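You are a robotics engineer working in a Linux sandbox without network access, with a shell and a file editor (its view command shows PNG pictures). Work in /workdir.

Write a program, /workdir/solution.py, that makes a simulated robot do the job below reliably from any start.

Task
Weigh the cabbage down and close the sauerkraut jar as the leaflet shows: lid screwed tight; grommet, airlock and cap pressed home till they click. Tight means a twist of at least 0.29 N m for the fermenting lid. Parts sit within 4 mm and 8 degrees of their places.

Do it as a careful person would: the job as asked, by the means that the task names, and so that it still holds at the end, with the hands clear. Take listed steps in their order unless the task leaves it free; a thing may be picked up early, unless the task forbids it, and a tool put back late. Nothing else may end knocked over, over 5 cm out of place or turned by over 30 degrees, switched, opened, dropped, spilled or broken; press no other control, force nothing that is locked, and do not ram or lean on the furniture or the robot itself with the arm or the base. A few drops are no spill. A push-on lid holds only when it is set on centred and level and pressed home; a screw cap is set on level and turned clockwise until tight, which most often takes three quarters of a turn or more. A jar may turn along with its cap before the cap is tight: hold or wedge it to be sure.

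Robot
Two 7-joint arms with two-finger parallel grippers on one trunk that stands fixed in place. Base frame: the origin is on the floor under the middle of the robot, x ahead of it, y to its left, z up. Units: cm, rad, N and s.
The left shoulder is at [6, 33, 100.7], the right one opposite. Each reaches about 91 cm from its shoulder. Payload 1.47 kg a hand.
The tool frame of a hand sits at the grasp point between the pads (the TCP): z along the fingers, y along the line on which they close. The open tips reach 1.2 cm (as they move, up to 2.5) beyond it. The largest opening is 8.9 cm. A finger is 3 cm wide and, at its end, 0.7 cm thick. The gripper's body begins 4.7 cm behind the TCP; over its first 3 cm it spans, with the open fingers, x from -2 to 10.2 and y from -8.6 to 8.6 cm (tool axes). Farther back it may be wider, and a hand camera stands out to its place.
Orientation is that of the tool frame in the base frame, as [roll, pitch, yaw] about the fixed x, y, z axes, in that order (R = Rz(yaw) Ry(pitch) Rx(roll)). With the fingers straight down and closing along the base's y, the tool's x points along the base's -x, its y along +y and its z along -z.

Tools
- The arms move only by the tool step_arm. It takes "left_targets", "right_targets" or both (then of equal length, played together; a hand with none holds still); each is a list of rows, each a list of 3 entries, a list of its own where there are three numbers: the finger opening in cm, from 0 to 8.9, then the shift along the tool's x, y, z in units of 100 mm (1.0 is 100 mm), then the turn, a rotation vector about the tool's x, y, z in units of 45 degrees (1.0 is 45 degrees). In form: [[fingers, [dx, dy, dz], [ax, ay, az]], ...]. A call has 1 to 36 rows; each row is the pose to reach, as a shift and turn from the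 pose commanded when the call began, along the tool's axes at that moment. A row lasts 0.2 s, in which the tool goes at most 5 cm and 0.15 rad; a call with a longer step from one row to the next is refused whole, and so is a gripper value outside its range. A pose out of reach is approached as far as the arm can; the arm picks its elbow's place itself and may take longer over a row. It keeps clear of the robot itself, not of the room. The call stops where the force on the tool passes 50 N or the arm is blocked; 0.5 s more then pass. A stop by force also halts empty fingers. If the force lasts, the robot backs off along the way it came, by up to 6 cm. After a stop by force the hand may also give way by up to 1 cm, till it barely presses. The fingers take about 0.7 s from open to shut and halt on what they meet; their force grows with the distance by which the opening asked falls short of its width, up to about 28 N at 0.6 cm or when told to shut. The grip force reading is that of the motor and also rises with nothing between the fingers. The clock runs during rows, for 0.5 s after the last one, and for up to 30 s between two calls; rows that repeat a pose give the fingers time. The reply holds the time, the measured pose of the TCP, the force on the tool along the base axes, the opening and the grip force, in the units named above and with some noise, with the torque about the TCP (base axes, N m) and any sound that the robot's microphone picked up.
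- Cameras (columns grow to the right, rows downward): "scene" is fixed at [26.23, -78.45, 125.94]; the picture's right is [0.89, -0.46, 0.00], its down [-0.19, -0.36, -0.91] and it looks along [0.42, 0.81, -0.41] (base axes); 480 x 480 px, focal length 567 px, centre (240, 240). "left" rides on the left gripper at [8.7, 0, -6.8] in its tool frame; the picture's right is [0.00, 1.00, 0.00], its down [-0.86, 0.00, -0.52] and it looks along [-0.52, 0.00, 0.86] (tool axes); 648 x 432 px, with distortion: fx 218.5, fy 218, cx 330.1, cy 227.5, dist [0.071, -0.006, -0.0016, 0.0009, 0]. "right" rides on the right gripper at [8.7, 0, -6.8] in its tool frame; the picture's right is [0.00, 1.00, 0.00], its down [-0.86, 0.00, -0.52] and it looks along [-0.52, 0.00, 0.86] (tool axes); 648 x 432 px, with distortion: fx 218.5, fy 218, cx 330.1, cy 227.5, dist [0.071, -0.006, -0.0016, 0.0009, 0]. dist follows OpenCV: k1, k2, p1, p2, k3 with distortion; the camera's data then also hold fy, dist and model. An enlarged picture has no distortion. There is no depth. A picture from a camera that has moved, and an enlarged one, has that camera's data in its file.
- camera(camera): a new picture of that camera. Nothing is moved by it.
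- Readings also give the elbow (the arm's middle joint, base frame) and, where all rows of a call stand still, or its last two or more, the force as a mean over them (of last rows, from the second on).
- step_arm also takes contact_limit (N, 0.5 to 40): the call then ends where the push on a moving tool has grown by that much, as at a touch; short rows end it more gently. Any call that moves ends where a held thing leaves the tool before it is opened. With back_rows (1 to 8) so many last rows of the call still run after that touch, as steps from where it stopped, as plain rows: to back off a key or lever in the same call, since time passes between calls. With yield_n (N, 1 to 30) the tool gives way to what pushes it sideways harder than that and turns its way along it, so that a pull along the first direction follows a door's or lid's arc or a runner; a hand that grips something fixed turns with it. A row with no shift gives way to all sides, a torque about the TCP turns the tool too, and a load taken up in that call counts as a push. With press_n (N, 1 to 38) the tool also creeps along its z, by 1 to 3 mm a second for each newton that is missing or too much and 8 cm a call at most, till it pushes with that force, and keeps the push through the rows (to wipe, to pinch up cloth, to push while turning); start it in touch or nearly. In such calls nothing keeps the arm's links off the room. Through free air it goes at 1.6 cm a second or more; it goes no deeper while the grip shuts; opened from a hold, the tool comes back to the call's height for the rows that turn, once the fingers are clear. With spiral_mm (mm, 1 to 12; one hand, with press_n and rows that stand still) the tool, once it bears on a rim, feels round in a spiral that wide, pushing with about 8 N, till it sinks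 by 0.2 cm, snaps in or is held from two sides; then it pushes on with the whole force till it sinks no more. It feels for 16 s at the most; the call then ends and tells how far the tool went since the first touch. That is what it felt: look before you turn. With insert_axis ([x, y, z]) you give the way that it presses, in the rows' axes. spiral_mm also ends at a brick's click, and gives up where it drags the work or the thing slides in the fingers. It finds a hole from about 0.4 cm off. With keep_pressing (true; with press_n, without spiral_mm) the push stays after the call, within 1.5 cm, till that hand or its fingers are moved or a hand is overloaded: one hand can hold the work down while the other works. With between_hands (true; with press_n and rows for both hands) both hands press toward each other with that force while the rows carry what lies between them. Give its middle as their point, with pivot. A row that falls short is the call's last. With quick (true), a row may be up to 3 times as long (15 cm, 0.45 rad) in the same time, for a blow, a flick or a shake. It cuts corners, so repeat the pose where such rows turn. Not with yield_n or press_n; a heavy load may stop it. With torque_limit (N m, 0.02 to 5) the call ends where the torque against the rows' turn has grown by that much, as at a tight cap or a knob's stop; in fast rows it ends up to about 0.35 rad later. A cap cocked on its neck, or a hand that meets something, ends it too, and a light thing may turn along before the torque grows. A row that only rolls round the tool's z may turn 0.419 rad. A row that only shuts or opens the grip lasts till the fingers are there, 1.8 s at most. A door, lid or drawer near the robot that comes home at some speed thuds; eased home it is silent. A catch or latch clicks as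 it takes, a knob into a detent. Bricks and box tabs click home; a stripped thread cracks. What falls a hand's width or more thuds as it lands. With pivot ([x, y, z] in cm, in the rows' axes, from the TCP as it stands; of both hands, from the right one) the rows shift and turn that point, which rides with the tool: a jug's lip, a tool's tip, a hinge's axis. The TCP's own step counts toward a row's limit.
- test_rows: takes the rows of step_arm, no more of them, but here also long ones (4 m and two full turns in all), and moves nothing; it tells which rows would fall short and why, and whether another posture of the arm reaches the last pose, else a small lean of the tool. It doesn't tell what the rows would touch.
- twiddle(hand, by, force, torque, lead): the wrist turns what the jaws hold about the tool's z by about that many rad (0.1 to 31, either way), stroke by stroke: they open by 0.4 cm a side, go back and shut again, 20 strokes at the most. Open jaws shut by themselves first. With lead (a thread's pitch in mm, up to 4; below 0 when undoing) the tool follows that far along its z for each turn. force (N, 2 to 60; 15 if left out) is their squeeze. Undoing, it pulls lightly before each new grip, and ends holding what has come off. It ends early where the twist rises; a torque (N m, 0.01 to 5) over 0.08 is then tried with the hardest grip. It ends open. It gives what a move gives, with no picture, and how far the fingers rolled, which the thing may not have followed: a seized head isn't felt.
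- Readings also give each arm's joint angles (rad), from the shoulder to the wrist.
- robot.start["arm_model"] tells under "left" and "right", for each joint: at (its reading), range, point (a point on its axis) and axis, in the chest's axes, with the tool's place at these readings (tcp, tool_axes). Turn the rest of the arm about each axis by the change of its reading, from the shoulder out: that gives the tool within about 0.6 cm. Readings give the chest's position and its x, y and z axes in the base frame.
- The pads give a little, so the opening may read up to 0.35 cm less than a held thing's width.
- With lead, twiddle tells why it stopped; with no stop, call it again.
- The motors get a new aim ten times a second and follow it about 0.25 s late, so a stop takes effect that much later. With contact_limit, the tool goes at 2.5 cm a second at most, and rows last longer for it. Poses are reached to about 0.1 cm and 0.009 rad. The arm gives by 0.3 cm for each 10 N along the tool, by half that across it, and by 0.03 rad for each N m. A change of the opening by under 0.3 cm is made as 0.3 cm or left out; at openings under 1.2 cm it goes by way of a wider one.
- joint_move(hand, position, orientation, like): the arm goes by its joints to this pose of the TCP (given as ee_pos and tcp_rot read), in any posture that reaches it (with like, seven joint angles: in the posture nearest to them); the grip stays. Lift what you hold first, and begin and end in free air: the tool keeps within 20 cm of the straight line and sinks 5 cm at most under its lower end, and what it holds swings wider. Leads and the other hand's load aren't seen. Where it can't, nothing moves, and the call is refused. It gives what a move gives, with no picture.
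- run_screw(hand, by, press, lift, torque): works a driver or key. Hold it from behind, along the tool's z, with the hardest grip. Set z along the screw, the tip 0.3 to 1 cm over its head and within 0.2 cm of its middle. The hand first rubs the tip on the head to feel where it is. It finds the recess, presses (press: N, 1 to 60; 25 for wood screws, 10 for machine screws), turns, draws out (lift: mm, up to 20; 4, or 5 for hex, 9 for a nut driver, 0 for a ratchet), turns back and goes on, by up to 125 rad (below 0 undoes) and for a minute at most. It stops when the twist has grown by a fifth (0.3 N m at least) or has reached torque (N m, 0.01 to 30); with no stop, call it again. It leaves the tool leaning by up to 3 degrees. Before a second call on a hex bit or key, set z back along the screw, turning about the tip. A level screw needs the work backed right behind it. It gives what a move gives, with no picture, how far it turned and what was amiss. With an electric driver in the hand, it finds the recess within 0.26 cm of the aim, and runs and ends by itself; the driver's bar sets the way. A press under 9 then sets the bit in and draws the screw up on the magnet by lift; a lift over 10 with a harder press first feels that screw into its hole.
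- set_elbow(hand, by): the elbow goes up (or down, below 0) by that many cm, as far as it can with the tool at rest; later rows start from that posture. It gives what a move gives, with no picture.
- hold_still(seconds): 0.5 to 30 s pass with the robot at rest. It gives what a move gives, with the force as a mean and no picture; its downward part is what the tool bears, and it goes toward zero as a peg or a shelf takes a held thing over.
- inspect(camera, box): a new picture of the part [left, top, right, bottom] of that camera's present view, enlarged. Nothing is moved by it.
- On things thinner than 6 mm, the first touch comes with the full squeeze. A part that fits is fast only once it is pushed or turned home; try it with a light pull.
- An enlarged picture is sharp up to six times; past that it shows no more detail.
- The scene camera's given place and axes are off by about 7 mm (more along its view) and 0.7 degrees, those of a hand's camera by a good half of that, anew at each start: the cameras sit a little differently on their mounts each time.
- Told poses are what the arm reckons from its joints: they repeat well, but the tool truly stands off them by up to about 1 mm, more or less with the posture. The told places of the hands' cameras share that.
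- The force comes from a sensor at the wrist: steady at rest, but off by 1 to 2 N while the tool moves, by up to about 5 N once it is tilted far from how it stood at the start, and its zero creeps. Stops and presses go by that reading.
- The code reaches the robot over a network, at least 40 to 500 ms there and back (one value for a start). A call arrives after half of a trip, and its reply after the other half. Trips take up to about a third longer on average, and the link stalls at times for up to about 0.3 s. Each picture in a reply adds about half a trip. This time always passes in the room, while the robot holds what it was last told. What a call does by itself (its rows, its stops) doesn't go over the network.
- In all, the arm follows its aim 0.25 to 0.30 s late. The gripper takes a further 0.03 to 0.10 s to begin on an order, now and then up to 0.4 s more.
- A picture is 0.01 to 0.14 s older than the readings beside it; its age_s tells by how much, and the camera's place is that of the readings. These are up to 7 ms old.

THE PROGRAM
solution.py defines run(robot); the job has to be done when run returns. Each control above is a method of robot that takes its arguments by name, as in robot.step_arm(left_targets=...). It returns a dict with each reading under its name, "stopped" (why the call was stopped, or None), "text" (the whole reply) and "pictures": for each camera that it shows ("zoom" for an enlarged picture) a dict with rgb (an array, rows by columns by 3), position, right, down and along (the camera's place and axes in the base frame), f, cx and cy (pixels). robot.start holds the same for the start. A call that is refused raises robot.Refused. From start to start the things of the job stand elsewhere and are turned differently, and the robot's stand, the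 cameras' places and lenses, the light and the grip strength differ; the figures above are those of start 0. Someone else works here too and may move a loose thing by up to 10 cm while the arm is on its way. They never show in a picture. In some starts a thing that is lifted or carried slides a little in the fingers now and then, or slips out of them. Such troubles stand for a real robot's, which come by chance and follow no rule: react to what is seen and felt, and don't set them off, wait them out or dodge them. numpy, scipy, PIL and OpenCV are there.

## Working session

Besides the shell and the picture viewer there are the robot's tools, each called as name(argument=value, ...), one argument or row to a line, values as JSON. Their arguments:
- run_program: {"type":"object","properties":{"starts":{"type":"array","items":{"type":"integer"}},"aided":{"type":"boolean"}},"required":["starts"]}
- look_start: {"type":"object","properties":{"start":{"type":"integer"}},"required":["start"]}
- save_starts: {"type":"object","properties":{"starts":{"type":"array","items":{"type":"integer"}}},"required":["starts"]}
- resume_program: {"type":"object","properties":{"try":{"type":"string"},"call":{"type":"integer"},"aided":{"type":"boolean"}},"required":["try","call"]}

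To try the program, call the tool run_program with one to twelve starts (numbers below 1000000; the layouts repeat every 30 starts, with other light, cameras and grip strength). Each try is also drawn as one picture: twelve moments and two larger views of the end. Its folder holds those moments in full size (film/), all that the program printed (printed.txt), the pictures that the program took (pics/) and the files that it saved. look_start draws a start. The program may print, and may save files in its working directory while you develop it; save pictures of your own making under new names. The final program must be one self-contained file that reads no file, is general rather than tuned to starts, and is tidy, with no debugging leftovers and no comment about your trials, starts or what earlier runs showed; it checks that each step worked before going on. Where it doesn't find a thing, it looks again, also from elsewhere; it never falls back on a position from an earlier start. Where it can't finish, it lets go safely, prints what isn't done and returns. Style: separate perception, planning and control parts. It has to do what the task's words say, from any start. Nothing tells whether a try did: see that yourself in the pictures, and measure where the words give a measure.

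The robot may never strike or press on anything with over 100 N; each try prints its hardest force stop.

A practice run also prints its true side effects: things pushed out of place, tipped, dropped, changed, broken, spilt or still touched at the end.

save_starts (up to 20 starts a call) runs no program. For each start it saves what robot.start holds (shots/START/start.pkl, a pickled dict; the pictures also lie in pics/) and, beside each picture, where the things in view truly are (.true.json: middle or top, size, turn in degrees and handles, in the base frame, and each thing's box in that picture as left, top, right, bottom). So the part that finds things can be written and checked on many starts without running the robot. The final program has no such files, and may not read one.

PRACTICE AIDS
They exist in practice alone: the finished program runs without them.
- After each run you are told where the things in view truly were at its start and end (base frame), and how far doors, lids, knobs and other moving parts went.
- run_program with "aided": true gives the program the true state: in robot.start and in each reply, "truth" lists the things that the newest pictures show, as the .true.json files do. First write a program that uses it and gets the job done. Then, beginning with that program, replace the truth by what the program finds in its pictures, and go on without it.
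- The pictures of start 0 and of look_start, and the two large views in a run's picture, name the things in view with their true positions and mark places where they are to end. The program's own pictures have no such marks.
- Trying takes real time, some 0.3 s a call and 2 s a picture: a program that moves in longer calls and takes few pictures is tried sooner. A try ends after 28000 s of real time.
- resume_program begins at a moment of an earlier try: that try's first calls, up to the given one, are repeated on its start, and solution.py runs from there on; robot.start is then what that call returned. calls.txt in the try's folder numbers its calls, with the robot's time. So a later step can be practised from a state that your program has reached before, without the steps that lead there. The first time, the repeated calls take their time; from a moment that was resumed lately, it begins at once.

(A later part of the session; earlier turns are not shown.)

```bash
cd /workdir; ls; ls tmp | head -100; wc -l src/*.py; cat tmp/mk.sh
```

```text
__pycache__
pics
runs
shots
solution.py
src
start0
tmp
a.png
an.py
an2.py
b.png
base.py
c.png
cases.pkl
chk.py
dev.py
dsheet.py
e1.py
e2.py
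e3.py
e4.py
e5.py
e6.py
e7.py
e8.py
ed.py
fitk.py
fj.py
fk.py
ik.py
k.py
m1.png
m2.png
m3.png
mk.sh
mont.py
o.png
pr.sh
resume.pkl
s.png
sheet.py
solution_046.py
src_before_tip
src_ctx5
src_ctx6
t1.py
t10.py
t11.py
t12.py
t2.py
t20.py
t21.py
t22.py
t23.py
t24.py
t3.py
t30.py
t31.py
t32.py
t33.py
t34.py
t35.py
t4.py
t40.py
t41.py
t42.py
t43.py
t44.py
t45.py
t46.py
t47.py
t48.py
t5.py
t6.py
t7.py
t9.py
v1.py
v2.py
vw.py
x1.py
x2.py
x_after.py
x_drop.py
x_slip.py
x_up.py
    96 src/a_base.py
   303 src/b_parts.py
   373 src/c_percep.py
   297 src/d_plan.py
   225 src/e_control.py
   727 src/f_job.py
  2021 total
#!/bin/bash
cd /workdir; cat src/[a-f]_*.py > solution.py
[ -n "$1" ] && cat tmp/$1.py >> solution.py
python3 -m py_compile solution.py && wc -l solution.py
```

```bash
cd /workdir; cat src/a_base.py src/b_parts.py
```

```text
"""Weigh the cabbage down and close the sauerkraut jar with its fermenting lid and airlock.

The parts go on in the leaflet's order: press disc, two half weights, sealing ring, lid,
grommet, airlock cup, float bell, dust cap. Only their shapes and colours are known beforehand;
all places come from the hand cameras and from touch. Units: cm, rad, N, N m.
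"""
from copy import copy
from dataclasses import dataclass, field, replace
from functools import lru_cache
from itertools import chain, product

import cv2
import numpy as np
from scipy.ndimage import gaussian_filter1d
from scipy.optimize import least_squares
from scipy.spatial.transform import Rotation


class Setback(Exception):
    """A step went wrong in a way that a new try may mend."""


class Stuck(Exception):
    """The job cannot be finished."""


# ======================================================================================
# Geometry
# ======================================================================================

UP = np.array([0.0, 0.0, 1.0])
DEG = np.pi / 180


def turn(vector):
    return Rotation.from_rotvec(vector).as_matrix()


def turn_of(matrix):
    return Rotation.from_matrix(matrix).as_rotvec()


def direction(angle):
    return np.array([np.cos(angle), np.sin(angle), 0.0])


def bearing(vector):
    return np.arctan2(vector[1], vector[0])


def wrap(angle):
    return (angle + np.pi) % (2 * np.pi) - np.pi


def apart(a, b):
    """Level distance between places."""
    return np.linalg.norm((np.asarray(a) - b)[..., :2], axis=-1)


@dataclass
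class Pose:
    place: np.ndarray
    axes: np.ndarray = field(default_factory=lambda: np.eye(3))

    def __matmul__(self, other):
        return Pose(self.carry(other.place), self.axes @ other.axes)

    def carry(self, points):
        return np.asarray(points) @ self.axes.T + self.place

    def inverse(self):
        return Pose(-self.place @ self.axes, self.axes.T)

    def shifted(self, step):
        return Pose(self.place + step, self.axes)

    def turned(self, vector, about):
        matrix = turn(vector)
        return Pose(about + matrix @ (self.place - about), matrix @ self.axes)

    @property
    def yaw(self):
        return bearing(self.axes[:, 0])

    @property
    def up(self):
        return self.axes[:, 2]

    @property
    def tilt(self):
        return np.arccos(np.clip(self.axes[2, 2], -1, 1))


def upright(place, yaw=0.0):
    return Pose(np.array(place, float), turn(UP * yaw))


# ======================================================================================
# The things of the job. A thing's frame has its origin in the middle of its foot.
# ======================================================================================

# A tint weighs the logarithms of red, green and blue; a clear edge is a step of about 1 in it.
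RED = np.array([2.0, -2.0, 0.0])
GREEN = np.array([-2.0, 4.0, -2.0])
BLUE = np.array([-2.0, 0.0, 2.0])
ORANGE = np.array([1.2, 0.4, -1.6])
TAN = np.array([4.0, 0.0, -3.0])
PURPLE = np.array([1.2, -2.4, 1.2])
BRIGHT = np.array([0.8, 1.7, 0.0])
DARK = np.array([-1.0, -1.0, 0.0])


@dataclass
class Wall:
    """An upright wall: its ground plan with outward normals, its heights, and the tint behind it."""
    points: np.ndarray
    normals: np.ndarray
    low: float
    high: float
    tint: np.ndarray

    def outline(self, places, axes, eye, count=None):
        """Where it meets what lies behind it (its foot if facing the eye, else its top): points, normals, tangents."""
        skip = max(1, len(self.points) // count) if count else 1
        normals = self.normals[::skip] @ axes.T
        points = places[:, None] + self.points[::skip] @ axes.T
        facing = np.sum((eye - points) * normals, -1) > 0
        return points + np.where(facing, self.low, self.high)[..., None] * axes[:, 2], normals, np.cross(axes[:, 2], normals)


@dataclass
class Solid:
    """A shape of convex pieces, which has an outline however it lies."""
    pieces: list
    tint: np.ndarray

    @property
    def points(self):
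        return np.concatenate(self.pieces)

    def outline(self, places, axes, eye, count=None):
        sight = places.mean(0) - eye
        across = np.linalg.svd(sight[None])[2][1:]

        def flat(points):
            return np.float32((points + sight) @ across.T / ((points + sight) @ sight)[:, None] * (sight @ sight))

        pieces = [piece @ axes.T for piece in self.pieces]
        loops = [piece[cv2.convexHull(flat(piece), returnPoints=False)[:, 0]] for piece in pieces]
        lengths = [np.cumsum(np.linalg.norm(flat(loop) - np.roll(flat(loop), 1, 0), axis=1)) for loop in loops]
        spacing, parts = max(length[-1] for length in lengths) / (count or 72), []
        for loop, length in zip(loops, lengths):
            before, points, after = (
                np.stack([np.interp(np.arange(0, length[-1], spacing) + step, length, values, period=length[-1])
                          for values in loop.T], 1) for step in (-0.05, 0, 0.05))
            normals = np.cross(after - before, points + sight)
            normals *= (np.sign(np.sum(normals * (points - loop.mean(0)), 1)) / np.linalg.norm(normals, axis=1))[:, None]
            others = [flat(other) for other in loops if other is not loop]
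            bare = [all(cv2.pointPolygonTest(other, point, True) < -0.05 for other in others) for point in flat(points).tolist()]
            parts.append(np.stack([points, normals, after - before])[:, bare])
        points, normals, tangents = np.concatenate(parts, 1)
        return places[:, None] + points, normals, tangents


def arc(radius, count, start=0.0, end=2 * np.pi, centre=0.0):
    angles = start + (end - start) * (np.arange(count) + 0.5) / count
    normals = np.stack([np.cos(angles), np.sin(angles), 0 * angles], 1)
    return radius * normals + [centre, 0.0, 0.0], normals


def round_wall(radius, low, high, tint, count=72):
    return Wall(*arc(radius, count), low, high, tint)


def oval_wall(half_length, half_width, low, high, tint, count=48):
    points, normals = arc(1.0, count)
    normals = normals / [half_length, half_width, 1]
    return Wall(points * [half_length, half_width, 0], normals / np.linalg.norm(normals, axis=1)[:, None], low, high, tint)


def bore_wall(radius, low, high, tint, count=32):
    points, normals = arc(radius, count)
    return Wall(points, -normals, low, high, tint)


def flat_wall(half_length, distance, angle, low, high, tint, count=24):
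    along = np.linspace(-half_length, half_length, count)[:, None] * direction(angle + np.pi / 2)
    return Wall(along + distance * direction(angle), np.tile(direction(angle), (count, 1)), low, high, tint)


LEAN = 31 * DEG       # at this lean of the fingers the hand camera looks straight down


@dataclass
class Grip:
    width: float          # between the fingers once they hold
    opening: float        # on the way there
    order: float          # the opening to ask for
    height: float         # of the fingers' lowest corner over the foot
    aside: float = 0.0    # of the grip from the axis
    leans: tuple = (LEAN, 42 * DEG)
    leeway: float = 0.45  # how much wider it may turn out


@dataclass(eq=False)
class Thing:
    name: str
    radius: float
    height: float
    walls: list           # the outline that is looked for
    colour: tuple         # against the board's, as logarithms: green, red over green, blue over green
    spots: np.ndarray     # points that show this colour
    lumps: list           # the room it takes, as tubes: x, y, inner radius, outer radius, top
    grip: Grip = None
    round: bool = True
    shaded: bool = False  # its colour may stray farther than usual

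    @property
    def extent(self):
        """How far it reaches from its middle."""
        return np.hypot(self.radius, self.height / 2)

    def middle(self, pose):
        return pose.carry(UP * self.height / 2)


def spots_round(radius, height):
    return arc(radius, 6)[0] + UP * height


JAR_LUMPS = [(0, 0, 3.83, 4.6, 12.6), (0, 0, 4.6, 5.7, 11.0), (0, 0, 4.6, 6.5, 2.6)]
CABBAGE = Thing(
    "cabbage", 6.0, 8.6, [round_wall(4.4, 1.5, 8.6, PURPLE)],
    (-0.4, 0.45, 0.3), spots_round(2.5, 7.5), JAR_LUMPS)
JAR = Thing(
    "jar", 3.9, 12.6, [round_wall(3.83, 12.6, 12.6, PURPLE, 96)],
    CABBAGE.colour, CABBAGE.spots, JAR_LUMPS)
DISC = Thing(
    "press disc", 3.7, 3.5, [round_wall(3.7, 0.0, 0.25, BRIGHT, 96)],
    (0.55, 0.03, -0.03), spots_round(2.2, 0.25), [(0, 0, 0, 3.7, 0.25), (0, 0, 0, 0.53, 3.5)],
    Grip(1.05, 3.5, 0.3, 2.2))
WEIGHT = Thing(
    "half weight", 3.7, 3.0,
    [Wall(*arc(3.5, 48, -1.33, 1.33, -1.8), 0.0, 1.4, TAN), flat_wall(3.2, 1.2, np.pi, 0.0, 1.4, TAN, 36)],
    (0.35, 0.19, -0.26), np.array([(x, y * side, 1.5) for x, y in ((-0.7, 2.7), (-0.6, 1.6), (0.7, 1.4)) for side in (1, -1)]),
    [(0.2, 0, 0, 1.6, 1.5), (-0.2, 2.1, 0, 1.5, 1.5), (-0.2, -2.1, 0, 1.5, 1.5), (0, 0, 0, 0.68, 3.0)],
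    Grip(1.35, 3.5, 0.6, 2.2, leans=(38 * DEG, 45 * DEG)), round=False)
RING = Thing(
    "sealing ring", 4.25, 0.9, [round_wall(4.25, 0.65, 0.9, RED), bore_wall(3.4, 0.0, 0.9, RED, 48)],
    (-0.05, 0.65, -0.2), spots_round(3.85, 0.9), [(0, 0, 3.4, 4.25, 0.9)],
    Grip(0.85, 2.5, 0.2, 0.22, 3.8))
LID = Thing(
    "lid", 4.7, 3.2, [round_wall(4.7, 0.0, 1.7, GREEN), bore_wall(0.75, 3.2, 3.2, BRIGHT)],
    (0.1, -0.4, -0.31), spots_round(3.3, 1.7), [(0, 0, 0, 4.7, 1.7), (0, 0, 0, 2.1, 3.2)],
    Grip(4.05, 5.6, 3.3, 1.95))
GROMMET = Thing(
    "grommet", 1.15, 1.9, [round_wall(1.15, 0.8, 1.9, DARK, 48)],
    (-0.6, 0.05, -0.04), spots_round(0.75, 1.9), [(0, 0, 0, 1.15, 1.9)],
    Grip(1.9, 3.4, 1.4, 1.05))
CUP = Thing(
    "airlock cup", 1.7, 7.3, [round_wall(1.72, 2.0, 7.3, ORANGE)],
    (-0.15, 0.47, -0.8), spots_round(0.8, 4.5), [(0, 0, 0, 1.72, 7.3)],
    Grip(3.4, 5.2, 2.7, 5.0))
BELL = Thing(
    "float bell", 1.2, 3.0, [round_wall(1.18, 2.95, 2.95, BRIGHT, 48)],
    (0.55, 0.03, -0.03), spots_round(0.6, 3.0), [(0, 0, 0, 1.2, 3.0)],
    Grip(2.4, 4.2, 1.7, 2.1))
CAP = Thing(
    "dust cap", 2.05, 1.2, [round_wall(2.05, 0.0, 1.1, BLUE)],
    (-0.03, -0.42, 0.47), spots_round(1.2, 1.2), [(0, 0, 0, 2.05, 1.2)],
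    Grip(4.1, 5.8, 3.4, 0.25))

# In the fingers the grommet is squashed, and the bell's top lies in the hand's shadow.
IN_HAND = {GROMMET: replace(GROMMET, walls=[oval_wall(1.12, 0.88, 0.8, 1.9, DARK)]),
           BELL: replace(BELL, walls=[Wall(*arc(1.2, 24, -1.0, 1.0), 0.0, 3.0, BRIGHT)])}
CLICKING = (GROMMET, CUP, CAP)
# Shells that are open below but have the same outline either way up: their height, and radii on the plain closed face.
SHELLS = {BELL: (3.0, (0.4, 0.6, 0.8, 0.95)), CAP: (1.2, (0.6, 1.2, 1.5, 1.75))}


def prism(plan, low, high):
    return np.concatenate([plan + UP * low, plan + UP * high])


def drum(radius, low, high):
    return prism(arc(radius, 36)[0], low, high)


@dataclass
class Tumbled:
    """What is needed to stand a thing up again after a fall."""
    shape: Thing          # the thing with an outline for any attitude
    rests: tuple          # the tilts about its y axis at which it stays lying
    steady: float         # from this tilt it still drops back on its foot
    handles: list         # where the fingers can take it, the surest first: the middle of the grip, and its width
    surface: np.ndarray   # points on its walls and upper faces

    def lying(self, tilt, yaw):
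        """Its pose with the middle over the origin and the lowest point at height 0."""
        axes = turn(UP * yaw) @ turn([0, tilt, 0])
        return Pose(-axes[:, 2] * [1, 1, 0] * self.shape.height / 2 - UP * (self.surface @ axes[2]).min(), axes)


def tumbled(thing, pieces, rests, steady, *handles):
    spots = thing.spots + 0.5 * UP * (pieces[0][:, 2].mean() - thing.spots[0, 2])
    shape = replace(thing, walls=[Solid(pieces, thing.walls[0].tint)], spots=spots, round=False, shaded=True)
    surface = []
    for low, high in (np.split(piece, 2) for piece in pieces):
        surface += [np.linspace(low, high, 5)] + ([] if thing is RING else [np.linspace(high, high[::-1], 9)])
    return thing, Tumbled(shape, tuple(np.array(rests) * DEG), steady * DEG, [(np.array(h[:3]), h[3]) for h in handles],
                          np.concatenate(surface).reshape(-1, 3))


TUMBLED = dict([
    tumbled(DISC, [drum(3.7, 0, 0.25), drum(0.53, 0.25, 3.5)], [0, 136], 45, (0, 0, 2.3, 1.05), (0, 0, 0.12, 7.4)),
    tumbled(WEIGHT, [prism(arc(3.5, 36, -1.42, 1.42, -1.8)[0], 0, 1.42), drum(0.6, 1.42, 3.0)], [0, 90, 126, -90], 30,
            (0, 0, 2.3, 1.35), (-1.1, 0, 0.75, 6.9)),
    tumbled(RING, [drum(4.25, 0.65, 0.9), drum(3.8, 0, 0.65)], [0, 180], 55, (0, 3.6, 0.35, 0.55), (0, 3.8, 0.75, 0.85)),
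    tumbled(LID, [drum(4.7, 0, 1.7), drum(2.1, 1.7, 3.2)], [0, 180], 50, (0, 0, 2.6, 4.05), (0, 4.5, 0.4, 0.5)),
    tumbled(GROMMET, [drum(1.15, 0.88, 1.9), drum(0.62, 0, 0.88)], [0, 90, 180], 0, (0, 0, 1.4, 1.9), (0, 0, 0.95, 1.9)),
    tumbled(CUP, [drum(1.68, 2.05, 7.3), drum(0.38, 0, 2.05)], [0, 90, 180], 0,
            (0, 0, 5.0, 3.4), (0, 0, 6.3, 3.4), (0, 0, 3.0, 3.4)),
    tumbled(BELL, [drum(1.2, 0, 3.0)], [0, 90, 180], 0, (0, 0, 1.5, 2.4), (0, 0, 2.3, 2.4), (0, 0, 0.7, 2.4)),
    tumbled(CAP, [drum(2.05, 0, 1.2)], [0, 90, 180], 35, (0, 0, 0.6, 4.1))])

LABEL_DISTANCE, LABEL_HALF_WIDTH, LABEL_HEIGHTS = 4.6, 2.2, (3.3, 4.3, 5.3)
IN_RACK = {GROMMET: 1.5, CUP: 0.3}    # height of the foot over the board while it stands in the rack
RACK_RADIUS, RACK_HEIGHT = 3.0, 2.3
RACK_HOLE = Thing("rack", 0.5, 0.0, [bore_wall(0.48, 0.0, 0.0, BRIGHT)], WEIGHT.colour, spots_round(1.0, 0.0), [])

# What each part is lined up with, and the height of its foot over the jar's once it is set on.
SEATS = {DISC: (JAR, 8.6), WEIGHT: (JAR, 8.85), RING: (JAR, 11.9), LID: (RING, 11.9), GROMMET: (LID, 13.75),
         CUP: (GROMMET, 13.55), BELL: (CUP, 16.65), CAP: (CUP, 19.95)}
LID_TRAVEL = 0.5      # from set on to tight
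PEG_FROM_AXIS = 1.8
STEM_CLEARANCE = 0.07  # a weight goes down this much farther out, to pass the disc's stem
THREAD_PITCH = 0.37


@dataclass(eq=False)
class Item:
    """One part of the job and where it was last seen."""
    thing: Thing
    pose: Pose = None
    fallen: bool = False  # it may lie in any way
    fitted: bool = False


# ======================================================================================
# The hand's shape, in the tool frame
# ======================================================================================

WIDE_OPEN = 8.9


def tool_axes(heading, lean=LEAN):
    """Fingers down and leaning out along the heading, the camera on the outer side."""
    return turn(UP * heading) @ turn([0, -lean, 0]) @ np.diag([1.0, -1.0, -1.0])


def heading_of(pose):
    return bearing(np.cross(UP, pose.axes[:, 1]))


def tip_length(opening):
    return np.sqrt(4.95 ** 2 - (opening / 2 - 1) ** 2) - 2.35


def finger_boxes(opening):
    """Pad, backing bar, joint and link of both fingers, as two opposite corners each."""
    one = np.array([[(-1.5, 0.0, -4.2), (1.5, 0.68, 0.0)], [(-0.75, 0.68, -4.5), (0.75, 1.3, -0.8)],
                    [(-1.4, 0.55, -5.1), (1.4, 1.7, -3.9)], [(-0.7, 1.5, -7.5), (0.7, 2.5, -4.5)],
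                    [(-0.7, 2.5, -7.5), (0.7, 3.5, -5.4)], [(-0.7, 3.5, -7.5), (0.7, 5.0, -6.2)]])
    one += [0, opening / 2, tip_length(opening)]
    return np.concatenate([one, one * [1, -1, 1]])


BODY_BOXES = np.array([[(-2.3, -5.2, -10), (2.3, 5.2, -4.7)], [(-3.8, -5.2, -24), (3.8, 5.2, -10)],
                       [(-5.8, -1.7, -12.4), (-3.3, 1.7, -8.4)], [(2, -2, -9.7), (11.1, 2, -6.5)],
                       [(-11, -7, -29), (5, 7, -21)]])


def box_edges(boxes, spacing):
    points = []
    for corners in boxes:
        for axis in range(3):
            spans = [corners[:, k] for k in range(3)]
            spans[axis] = np.linspace(*spans[axis], int(np.ptp(spans[axis]) / spacing) + 2)
            points.append(np.stack(np.meshgrid(*spans), -1).reshape(-1, 3))
    return np.unique(np.concatenate(points), axis=0)


@lru_cache(maxsize=None)
def hand_points(opening):
    fingers = finger_boxes(opening)
    tips = [0, 1, 6, 7]
    return np.concatenate([box_edges(fingers[tips], 0.5), box_edges(np.delete(fingers, tips, 0), 1.5),
                           box_edges(BODY_BOXES, 2.5)])
```

```bash
cd /workdir; cat src/c_percep.py
```

```text
# ======================================================================================
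# Perception
# ======================================================================================

def ball_round(thing, pose):
    """Middle and radius of a ball that holds the thing with room to spare."""
    return thing.middle(pose), thing.extent + 0.9


def camera_pose(picture):
    return Pose(np.array(picture["position"], float),
                np.array([picture["right"], picture["down"], picture["along"]], float).T)


class View:
    """A picture with its camera's pose and lens."""

    def __init__(self, picture, camera, hides=None):
        self.camera = camera
        self.hides = hides or (lambda points: np.zeros(points.shape[:-1], bool))
        self.focal = np.array([picture["f"], picture.get("fy", picture["f"])])
        self.centre = np.array([picture["cx"], picture["cy"]])
        self.distortion = picture.get("dist")
        self.rgb = np.asarray(picture["rgb"], np.float32) + 12
        self.logs = np.log(cv2.GaussianBlur(self.rgb, (0, 0), 0.8))
        self.neutral = None
        self.tint_maps = {}

    def project(self, points):
        local = (np.asarray(points) - self.camera.place) @ self.camera.axes
        flat = np.clip(local[..., :2] / np.maximum(local[..., 2:], 0.1), -2, 2)
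        if self.distortion is not None:
            k1, k2, p1, p2, k3 = self.distortion
            x, y = flat[..., 0], flat[..., 1]
            r2 = x * x + y * y
            gain = 1 + r2 * (k1 + r2 * (k2 + r2 * k3))
            flat = np.stack([x * gain + 2 * p1 * x * y + p2 * (r2 + 2 * x * x),
                             y * gain + p1 * (r2 + 2 * y * y) + 2 * p2 * x * y], -1)
        return flat * self.focal + self.centre

    def shows(self, pixels):
        return np.all((pixels > 2) & (pixels < np.array(self.rgb.shape[1::-1]) - 3), axis=-1)

    @staticmethod
    def sample(image, pixels):
        """The image at pixels of shape (rows, columns, 2)."""
        maps = np.asarray(pixels - 0.5, np.float32)
        return np.concatenate([cv2.remap(image, maps[k:k + 30000], None, cv2.INTER_LINEAR,
                                         borderMode=cv2.BORDER_REPLICATE) for k in range(0, len(maps), 30000)])

    def tint_map(self, tint):
        if tuple(tint) not in self.tint_maps:
            self.tint_maps[tuple(tint)] = self.logs @ tint.astype(np.float32)
        return self.tint_maps[tuple(tint)]

    def sees(self, points):
        return self.shows(self.project(points)) & ~self.hides(points)

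    def behind(self, cover, margin=4):
        """This view, but with all that lies behind the outline round these points taken as hidden."""
        outline, view = cv2.convexHull(np.float32(self.project(cover))), copy(self)
        view.hides = lambda points: self.hides(points) | np.array(
            [cv2.pointPolygonTest(outline, pixel, True) > -margin for pixel in self.project(points).tolist()])
        return view

    def balance(self, points):
        """Take the commonest colour at these points as the board's."""
        points = points[self.sees(points)]
        if len(points) > 20:
            logs = self.sample(self.logs, self.project(points[::len(points) // 400 + 1])[:, None])[:, 0]
            colours = np.hstack([0.25 * logs[:, 1:2], logs[:, ::2] - logs[:, 1:2]])
            alike = np.linalg.norm(colours - colours[:, None], axis=-1) < 0.06
            self.neutral = np.median(logs[alike[np.argmax(alike.sum(1))]], axis=0)

    def likeness(self, colour, points):
        """How well the picture has that colour (up to 1) at points of shape (rows, columns, 3)."""
        if self.neutral is None:
            return np.ones(points.shape[:-1])
        red, green, blue = np.moveaxis(self.sample(self.logs, self.project(points)) - self.neutral, -1, 0)
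        spread = 0.11 + 0.35 * np.hypot(*colour[1:])
        hue = (red - green - colour[1]) ** 2 + (blue - green - colour[2]) ** 2
        return np.exp(-0.5 * (hue / spread ** 2 + ((green - colour[0]) / 0.45) ** 2))


def outline_scores(view, thing, places, axes, gap):
    """For each place, how much of the thing's outline shows the right step in tint (up to 1)."""
    total, count = 0.0, 0
    for wall in thing.walls:
        points, normals, _ = wall.outline(places, axes, view.camera.place, 24)
        tints = view.tint_map(wall.tint)
        inner, outer = view.project(points - gap * normals), view.project(points + gap * normals)
        steps = np.clip(view.sample(tints, inner) - view.sample(tints, outer), -0.5, 1) * view.shows(outer)
        total = total + steps.mean(1) * len(wall.points)
        count += len(wall.points)
    return total / count


def grid(centre, half_sizes, steps):
    spans = [c + np.arange(-int(h / s), int(h / s) + 1) * s
             for c, h, s in zip(centre, half_sizes, np.broadcast_to(steps, 3))]
    return np.stack(np.meshgrid(*spans, indexing="ij"), -1).reshape(-1, 3)


def search(view, thing, places, attitudes, gap, keep=1, spacing=None):
    """The best matches among the places and attitudes, well apart, as (score, pose)."""
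    found = []
    for axes in attitudes:
        alike = view.likeness(thing.colour, places[:, None] + thing.spots @ axes.T).mean(1) ** (0.45 if thing.shaded else 1)
        likely = places[alike > 0.45]
        if len(likely):
            scores = outline_scores(view, thing, likely, axes, gap) * np.minimum(1, alike[alike > 0.45] / 0.8)
            found += [(scores[k], Pose(likely[k], axes)) for k in np.argsort(-scores)[:40 * keep]]
    best = []
    for score, pose in sorted(found, key=lambda match: -match[0]):
        if len(best) < keep and all(apart(pose.place, other.place) > (spacing or thing.radius) for _, other in best):
            best.append((score, pose))
    return best


def find_edges(view, wall, pose, reach):
    """Edges near a wall's outline: (outline points, their pull per cm moved, offsets in cm, found)."""
    (points,), normals, tangents = wall.outline(pose.place[None], pose.axes, view.camera.place)
    pixels = view.project(points)
    slopes = np.stack([view.project(points + 0.01 * axis) - pixels for axis in np.eye(3)], -1) / 0.01
    tangents = np.einsum("nij,nj->ni", slopes, tangents)
    across = np.stack([tangents[:, 1], -tangents[:, 0]], 1) / np.linalg.norm(tangents, axis=1, keepdims=True)
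    across *= np.sign(np.einsum("ni,nij,nj->n", across, slopes, normals))[:, None]
    pulls = np.einsum("ni,nij->nj", across, slopes)
    scale = np.linalg.norm(pulls, axis=1)
    usable = view.shows(pixels) & ~view.hides(points)

    span = max(2.0, reach * np.median(scale))
    offsets = np.arange(-int(span) - 6, int(span) + 7.0)
    profiles = view.sample(view.rgb, pixels[:, None] + offsets[:, None] * across[:, None])
    steps = -4 * gaussian_filter1d(profiles, 1.3, axis=1, order=1) / gaussian_filter1d(profiles, 5, axis=1)
    steps = steps @ wall.tint
    peaks = (steps >= np.roll(steps, 1, 1)) & (steps > np.roll(steps, -1, 1)) & (np.abs(offsets) <= span)
    at = np.argmax(np.where(peaks, steps, 0) * np.exp(-0.5 * (offsets / span) ** 2), 1).clip(1, len(offsets) - 2)
    before, peak, after = (steps[np.arange(len(at)), at + k] for k in (-1, 0, 1))
    fine = offsets[at] + 0.5 * (before - after) / np.minimum(before - 2 * peak + after, -1e-6)
    found = (peak > 0.2) & (np.abs(fine) <= span + 1)
    return points[usable], (pulls / scale[:, None])[usable], (fine / scale)[usable], found[usable]


def slack(z, tilt=0.0, spin=0.5, side=2.0, heading=0.0):
    """How far a fit may move from its guess: in height, tilting along the heading, in yaw, across the heading."""
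    frame = np.kron(np.eye(2), turn(UP * heading))
    return frame @ np.diag((np.array([2.0, side, z, 0.0, tilt, spin]) + 1e-5) ** -2.0) @ frame.T


def refine(view, thing, guess, prior, reach=0.4, others=()):
    """Fit the thing's outline to the edges in one view or more. Gives the pose and the share of outline seen."""
    pixel = np.linalg.norm(guess.place - view.camera.place) / view.focal[0]
    noise = max(0.015, 0.7 * pixel)
    prior = prior + np.diag([0, 0, 0, 0, 0, 1e10 * thing.round])
    middle = np.array([0, 0, thing.height / 2])
    change, pose, support = np.zeros(6), guess, 0.0
    for window in np.maximum(reach * np.array([1, 1, 0.5, 0.5, 0.25, 0.25]), 4 * noise):
        points, pulls, offsets, found = (np.concatenate(column) for column in zip(
            *(find_edges(each, wall, pose, window) for each in (view, *others) for wall in thing.walls)))
        if found.sum() < 10:
            return guess, 0.0
        jacobian = np.hstack([pulls, np.cross(points - pose.carry(middle), pulls)])[found]
        step = np.zeros(6)
        for tolerance in np.geomspace(window, max(2 * noise, window / 5), 6):
            weights = 1 / (1 + ((offsets[found] - jacobian @ step) / tolerance) ** 2) ** 2 / (4 * noise) ** 2
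            step = np.linalg.solve(jacobian.T * weights @ jacobian + prior,
                                   jacobian.T @ (weights * offsets[found]) - prior @ change)
        change += step
        pose = guess.turned(change[3:], guess.carry(middle)).shifted(change[:3])
        support = np.sum(np.abs(offsets[found] - jacobian @ step) < 2.5 * noise) / len(found)
    return pose, support


def locate(view, thing, guess, doubt, loose_z=0.15, spin=0.5):
    """The thing's pose within `doubt` cm of the guess, and the share of its outline seen."""
    step = max(0.1, doubt / 10)
    yaws = [0.0] if thing.round or not spin else np.arange(-20, 21, 4) * DEG
    matches = search(view, thing, grid(guess.place, (doubt, doubt, 0), step),
                     [turn(UP * yaw) @ guess.axes for yaw in yaws], 1.5 * step, keep=3, spacing=2.2 * step)
    fits = [refine(view, thing, start, slack(loose_z, spin=spin), 2.5 * step) for _, start in matches]
    return max(fits + [(guess, 0.0)], key=lambda fit: fit[1])


def locate_held(view, thing, guess, heading):
    """The same for a thing between the fingers, which can slide along their faces but not across."""
    shape = IN_HAND.get(thing, thing)
    kept = refine(view, shape, guess, slack(0.05, 0.0, 0.0, 0.05, heading), 0.2)
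    slid = [refine(view, shape, guess.shifted(-UP * drop), slack(0.2, 0.03, 0.1, 0.05, heading), 0.5) for drop in (0, 0.4)]
    return max([kept] + slid, key=lambda fit: fit[1] + 0.15 * (fit is kept))


def locate_again(view, thing, known):
    """The pose of a thing that has hardly moved, unless it shows far better a little way off."""
    near, off = refine(view, thing, known, slack(0.05), 0.25), locate(view, thing, known, 0.8, loose_z=0.05)
    pose, support = off if off[1] > max(0.85, near[1] + 0.2) else near
    return Pose(np.array([*pose.place[:2], known.place[2]]), known.axes) if support > 0.45 else known


def discover(view, thing, places, taken=()):
    """The thing's pose if it stands upright at one of the places and not on a taken one."""
    yaws = [0.0] if thing.round else np.arange(0, 360, 15) * DEG
    places = places[view.shows(view.project(places))]
    if not len(places):
        return None
    best, best_score = None, 0.5
    for score, guess in search(view, thing, places, [turn(UP * yaw) for yaw in yaws], 0.45, keep=4):
        pose, support = refine(view, thing, guess, slack(0.3), reach=0.6)
        if score * support > best_score and all(apart(pose.place, other) > 1.5 for other in taken):
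            best, best_score = pose, score * support
    return best


def lying_matches(view, thing, places, gap):
    """For each way that the thing can lie, its best match over the places, as (score, pose)."""
    tumble, best = TUMBLED[thing], []
    for tilt in tumble.rests:
        yaws = [0.0] if thing.round and abs(np.sin(tilt)) < 0.1 else np.arange(0, 360, 15) * DEG
        lies = [tumble.lying(tilt, yaw) for yaw in yaws]
        matches = [match for lie in lies for match in search(view, tumble.shape, places + lie.place, [lie.axes], gap)]
        best += sorted(matches, key=lambda match: -match[0])[:1]
    return best


def discover_lying(view, thing, places, taken):
    """Roughly the thing's pose if it lies, in whatever way, at one of the places and not on a taken one."""
    core, surround = (places[:, None] + arc(radius, 12)[0] + UP * 0.8
                      for radius in (3.8 if thing is RING else 0.6, thing.extent + 0.9))
    inner, outer = (np.median(view.sample(view.tint_map(thing.walls[0].tint), view.project(ring)), axis=1)
                    for ring in (core, surround))
    contrast = np.minimum(inner - outer, 1.5) * np.sqrt(view.likeness(thing.colour, core).mean(1)) * view.sees(places)
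    best, best_score = None, 0.4
    for _ in range(10):
        if contrast.max() < 0.25:
            break
        peak = places[np.argmax(contrast)]
        contrast[apart(places, peak) < 4] = 0
        for score, pose in lying_matches(view, thing, grid(peak, (2.5, 2.5, 0), 0.35), 0.35):
            if score > best_score and all(apart(thing.middle(pose), other) > 2.0 for other in taken):
                best, best_score = pose, score
    return best


def openness(views, thing, pose):
    """Over 0 if the shading in the ends shows the thing's top to be open and its foot to be closed."""
    evidence, (top, radii) = 0.0, SHELLS[thing]
    for view, (height, side) in product(views, ((0.0, -1), (top, 1))):
        end = pose.carry(np.concatenate([arc(radius, 24)[0] for radius in radii]) + UP * height)
        sight = view.camera.place - end.mean(0)
        facing = side * sight @ pose.up / np.linalg.norm(sight)
        if 0.3 < facing < 0.95 and view.sees(end).mean() > 0.8:
            shades = view.sample(view.logs, view.project(end[view.sees(end)][None]))[0].mean(1)
            evidence += side * np.clip(np.ptp(np.quantile(shades, [0.08, 0.92])) - 0.25, -0.25, 0.25)
    return evidence


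def lowest_point(thing, pose):
    return pose.carry(TUMBLED[thing].surface)[:, 2].min()


def study(views, thing, near):
    """The pose of a thing that lies in any way near a place, and its score, from one view from above and others."""
    shape, fits = TUMBLED[thing].shape, []
    loose = np.diag(np.array([2.0, 2.0, 1.0, 0.3, 0.3, 0.5]) ** -2.0)
    for _, guess in lying_matches(views[0], thing, grid(near, (2.5, 2.5, 0), 0.25), 0.3):
        sight = views[0].camera.place - guess.place
        places = guess.place + np.arange(-1.2, 2.5, 0.3)[:, None] * sight / sight[2]
        scores = sum(outline_scores(view, shape, places, guess.axes, 0.3) for view in views)
        pose, support = refine(views[0], shape, Pose(places[np.argmax(scores)], guess.axes), loose, 0.6, views[1:])
        pose, support = refine(views[0], shape, pose, loose, 0.3, views[1:])
        fits.append((support - 0.15 * min(abs(lowest_point(thing, pose) - near[2]), 1.2), pose))
    score, pose = max(fits, key=lambda fit: fit[0])
    if thing in SHELLS and openness(views, thing, pose) > 0:
        pose = pose @ Pose(UP * SHELLS[thing][0], turn([0, np.pi, 0]))
    return pose, score


def label_bearing(view, jar):
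    """The way that the jar's label faces, if the view shows it."""
    angles = np.arange(0, 360) * DEG
    across = LABEL_HALF_WIDTH + np.array([-1.6, -0.6, -0.2, 0.2, 0.6])
    local = np.array([(LABEL_DISTANCE, side * y, z) for y in across for side in (1, -1) for z in LABEL_HEIGHTS])
    points = np.stack([upright(jar, angle).carry(local) for angle in angles])
    pale = -view.sample(view.tint_map(PURPLE - BRIGHT / 2), view.project(points)).reshape(len(angles), len(across), -1)
    scores = np.clip(pale[:, :3].mean(1) - pale[:, 3:].mean(1), -1, 2).mean(1)
    sight = view.camera.place - points.mean(1)
    normals = np.stack([direction(angle) for angle in angles])
    facing = np.einsum("ni,ni->n", normals, sight) > 0.25 * np.linalg.norm(sight, axis=1)
    scores *= facing & view.sees(points).all(1)
    if scores.max() < 0.45:
        return None
    return bearing(np.maximum(0, scores - 0.8 * scores.max()) @ normals)


def area_within(points):
    """Points, 1 cm apart, that fill the level outline round the given ones."""
    outline = cv2.convexHull(points[:, :2].astype(np.float32))
    filling = grid((points.min(0) + points.max(0)) / 2, np.ptp(points, axis=0) * [0.5, 0.5, 0], 1.0)
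    return filling[[cv2.pointPolygonTest(outline, (float(x), float(y)), False) >= 0 for x, y, _ in filling]]


def board_area(view, near):
    """Points, 1 cm apart, of the board on which the thing at `near` stands."""
    view.balance(np.concatenate([arc(radius, 60)[0] + near for radius in (5.2, 5.8, 6.5)]))
    points = grid(near, (60, 60, 0), 0.5).reshape(241, 241, 3)
    square, distance = np.ones((3, 3)), apart(points, near)
    steps = cv2.morphologyEx(view.sample(view.logs, view.project(points)), cv2.MORPH_GRADIENT, square).max(-1)
    plain = (view.likeness((0, 0, 0), points) > 0.6) & (steps < 0.15) & view.sees(points)
    _, patches = cv2.connectedComponents(cv2.morphologyEx(plain.astype(np.uint8), cv2.MORPH_OPEN, square))
    return area_within(points[(distance < 5) | ((patches > 0) & np.isin(patches, patches[distance < 7]))])


def solve_mount(sightings, height, doubt):
    """The camera's true pose in its told frame, from (told camera pose, seen place) of one fixed point.

    That point's height is known within `doubt`. Also gives its place and the worst miss."""
    local = [camera.inverse().carry(place) for camera, place in sightings]

    def misses(guess):
        mount = Pose(guess[:3], turn(guess[3:6]))
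        places = [(camera @ mount).carry(point) - guess[6:] for (camera, _), point in zip(sightings, local)]
        return np.concatenate([np.ravel(places) / 0.05, guess[:3] / 0.6, guess[3:6] / 0.008,
                               (guess[8:] - height) / doubt])

    best = least_squares(misses, np.concatenate([np.zeros(6), sightings[0][1]])).x
    return Pose(best[:3], turn(best[3:6])), best[6:], 0.05 * np.abs(misses(best)[:-7]).max()


class Eye:
    """The camera on one hand."""

    def __init__(self, link, arm):
        self.link, self.arm = link, arm
        self.lens = link.start["pictures"][arm.side]
        self.told = arm.pose.inverse() @ camera_pose(self.lens)
        self.error = Pose(np.zeros(3))

    def tool_for(self, target, distance, heading, lean=LEAN):
        """The tool's pose that has the camera look straight at the target."""
        axes = tool_axes(heading, lean)
        mount = self.told @ self.error
        return Pose(target - axes @ mount.carry([0, 0, distance]), axes)

    def wide(self):
        return self._view(self.link.call("camera", camera=self.arm.side)["pictures"][self.arm.side])

    def close_up(self, *balls):
        """An enlarged view that holds the balls, each given as (middle, radius)."""
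        whole = View(self.lens, self.arm.pose @ self.told @ self.error)
        corners = np.concatenate([middle + radius * np.concatenate([whole.camera.axes.T[:2], -whole.camera.axes.T[:2]])
                                  for middle, radius in balls])
        pixels = whole.project(corners)
        size = np.array(whole.rgb.shape[1::-1], float)
        half = size / 2 * np.clip(np.max(np.ptp(pixels, axis=0) / size), 1 / 6, 1)
        middle = np.clip((pixels.min(0) + pixels.max(0)) / 2, half, size - half)
        box = [int(round(v)) for v in (*(middle - half), *(middle + half))]
        return self._view(self.link.call("inspect", camera=self.arm.side, box=box)["pictures"]["zoom"])

    def _view(self, picture):
        camera = Pose(self.arm.pose.carry(self.told.place), camera_pose(picture).axes) @ self.error
        to_tool = self.arm.pose.inverse()
        boxes = np.sort(finger_boxes(self.arm.width), axis=1) + [[-0.08], [0.08]]
        origin = to_tool.carry(camera.place)

        def hides(points):
            rays = (to_tool.carry(points) - origin)[..., None, None, :] + 1e-9
            crossings = np.sort((boxes - origin) / rays, axis=-2)
            enter, leave = crossings[..., 0, :].max(-1), crossings[..., 1, :].min(-1)
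            return np.any((enter < leave) & (enter < 1) & (leave > 0), axis=-1)

        return View(picture, camera, hides)
```

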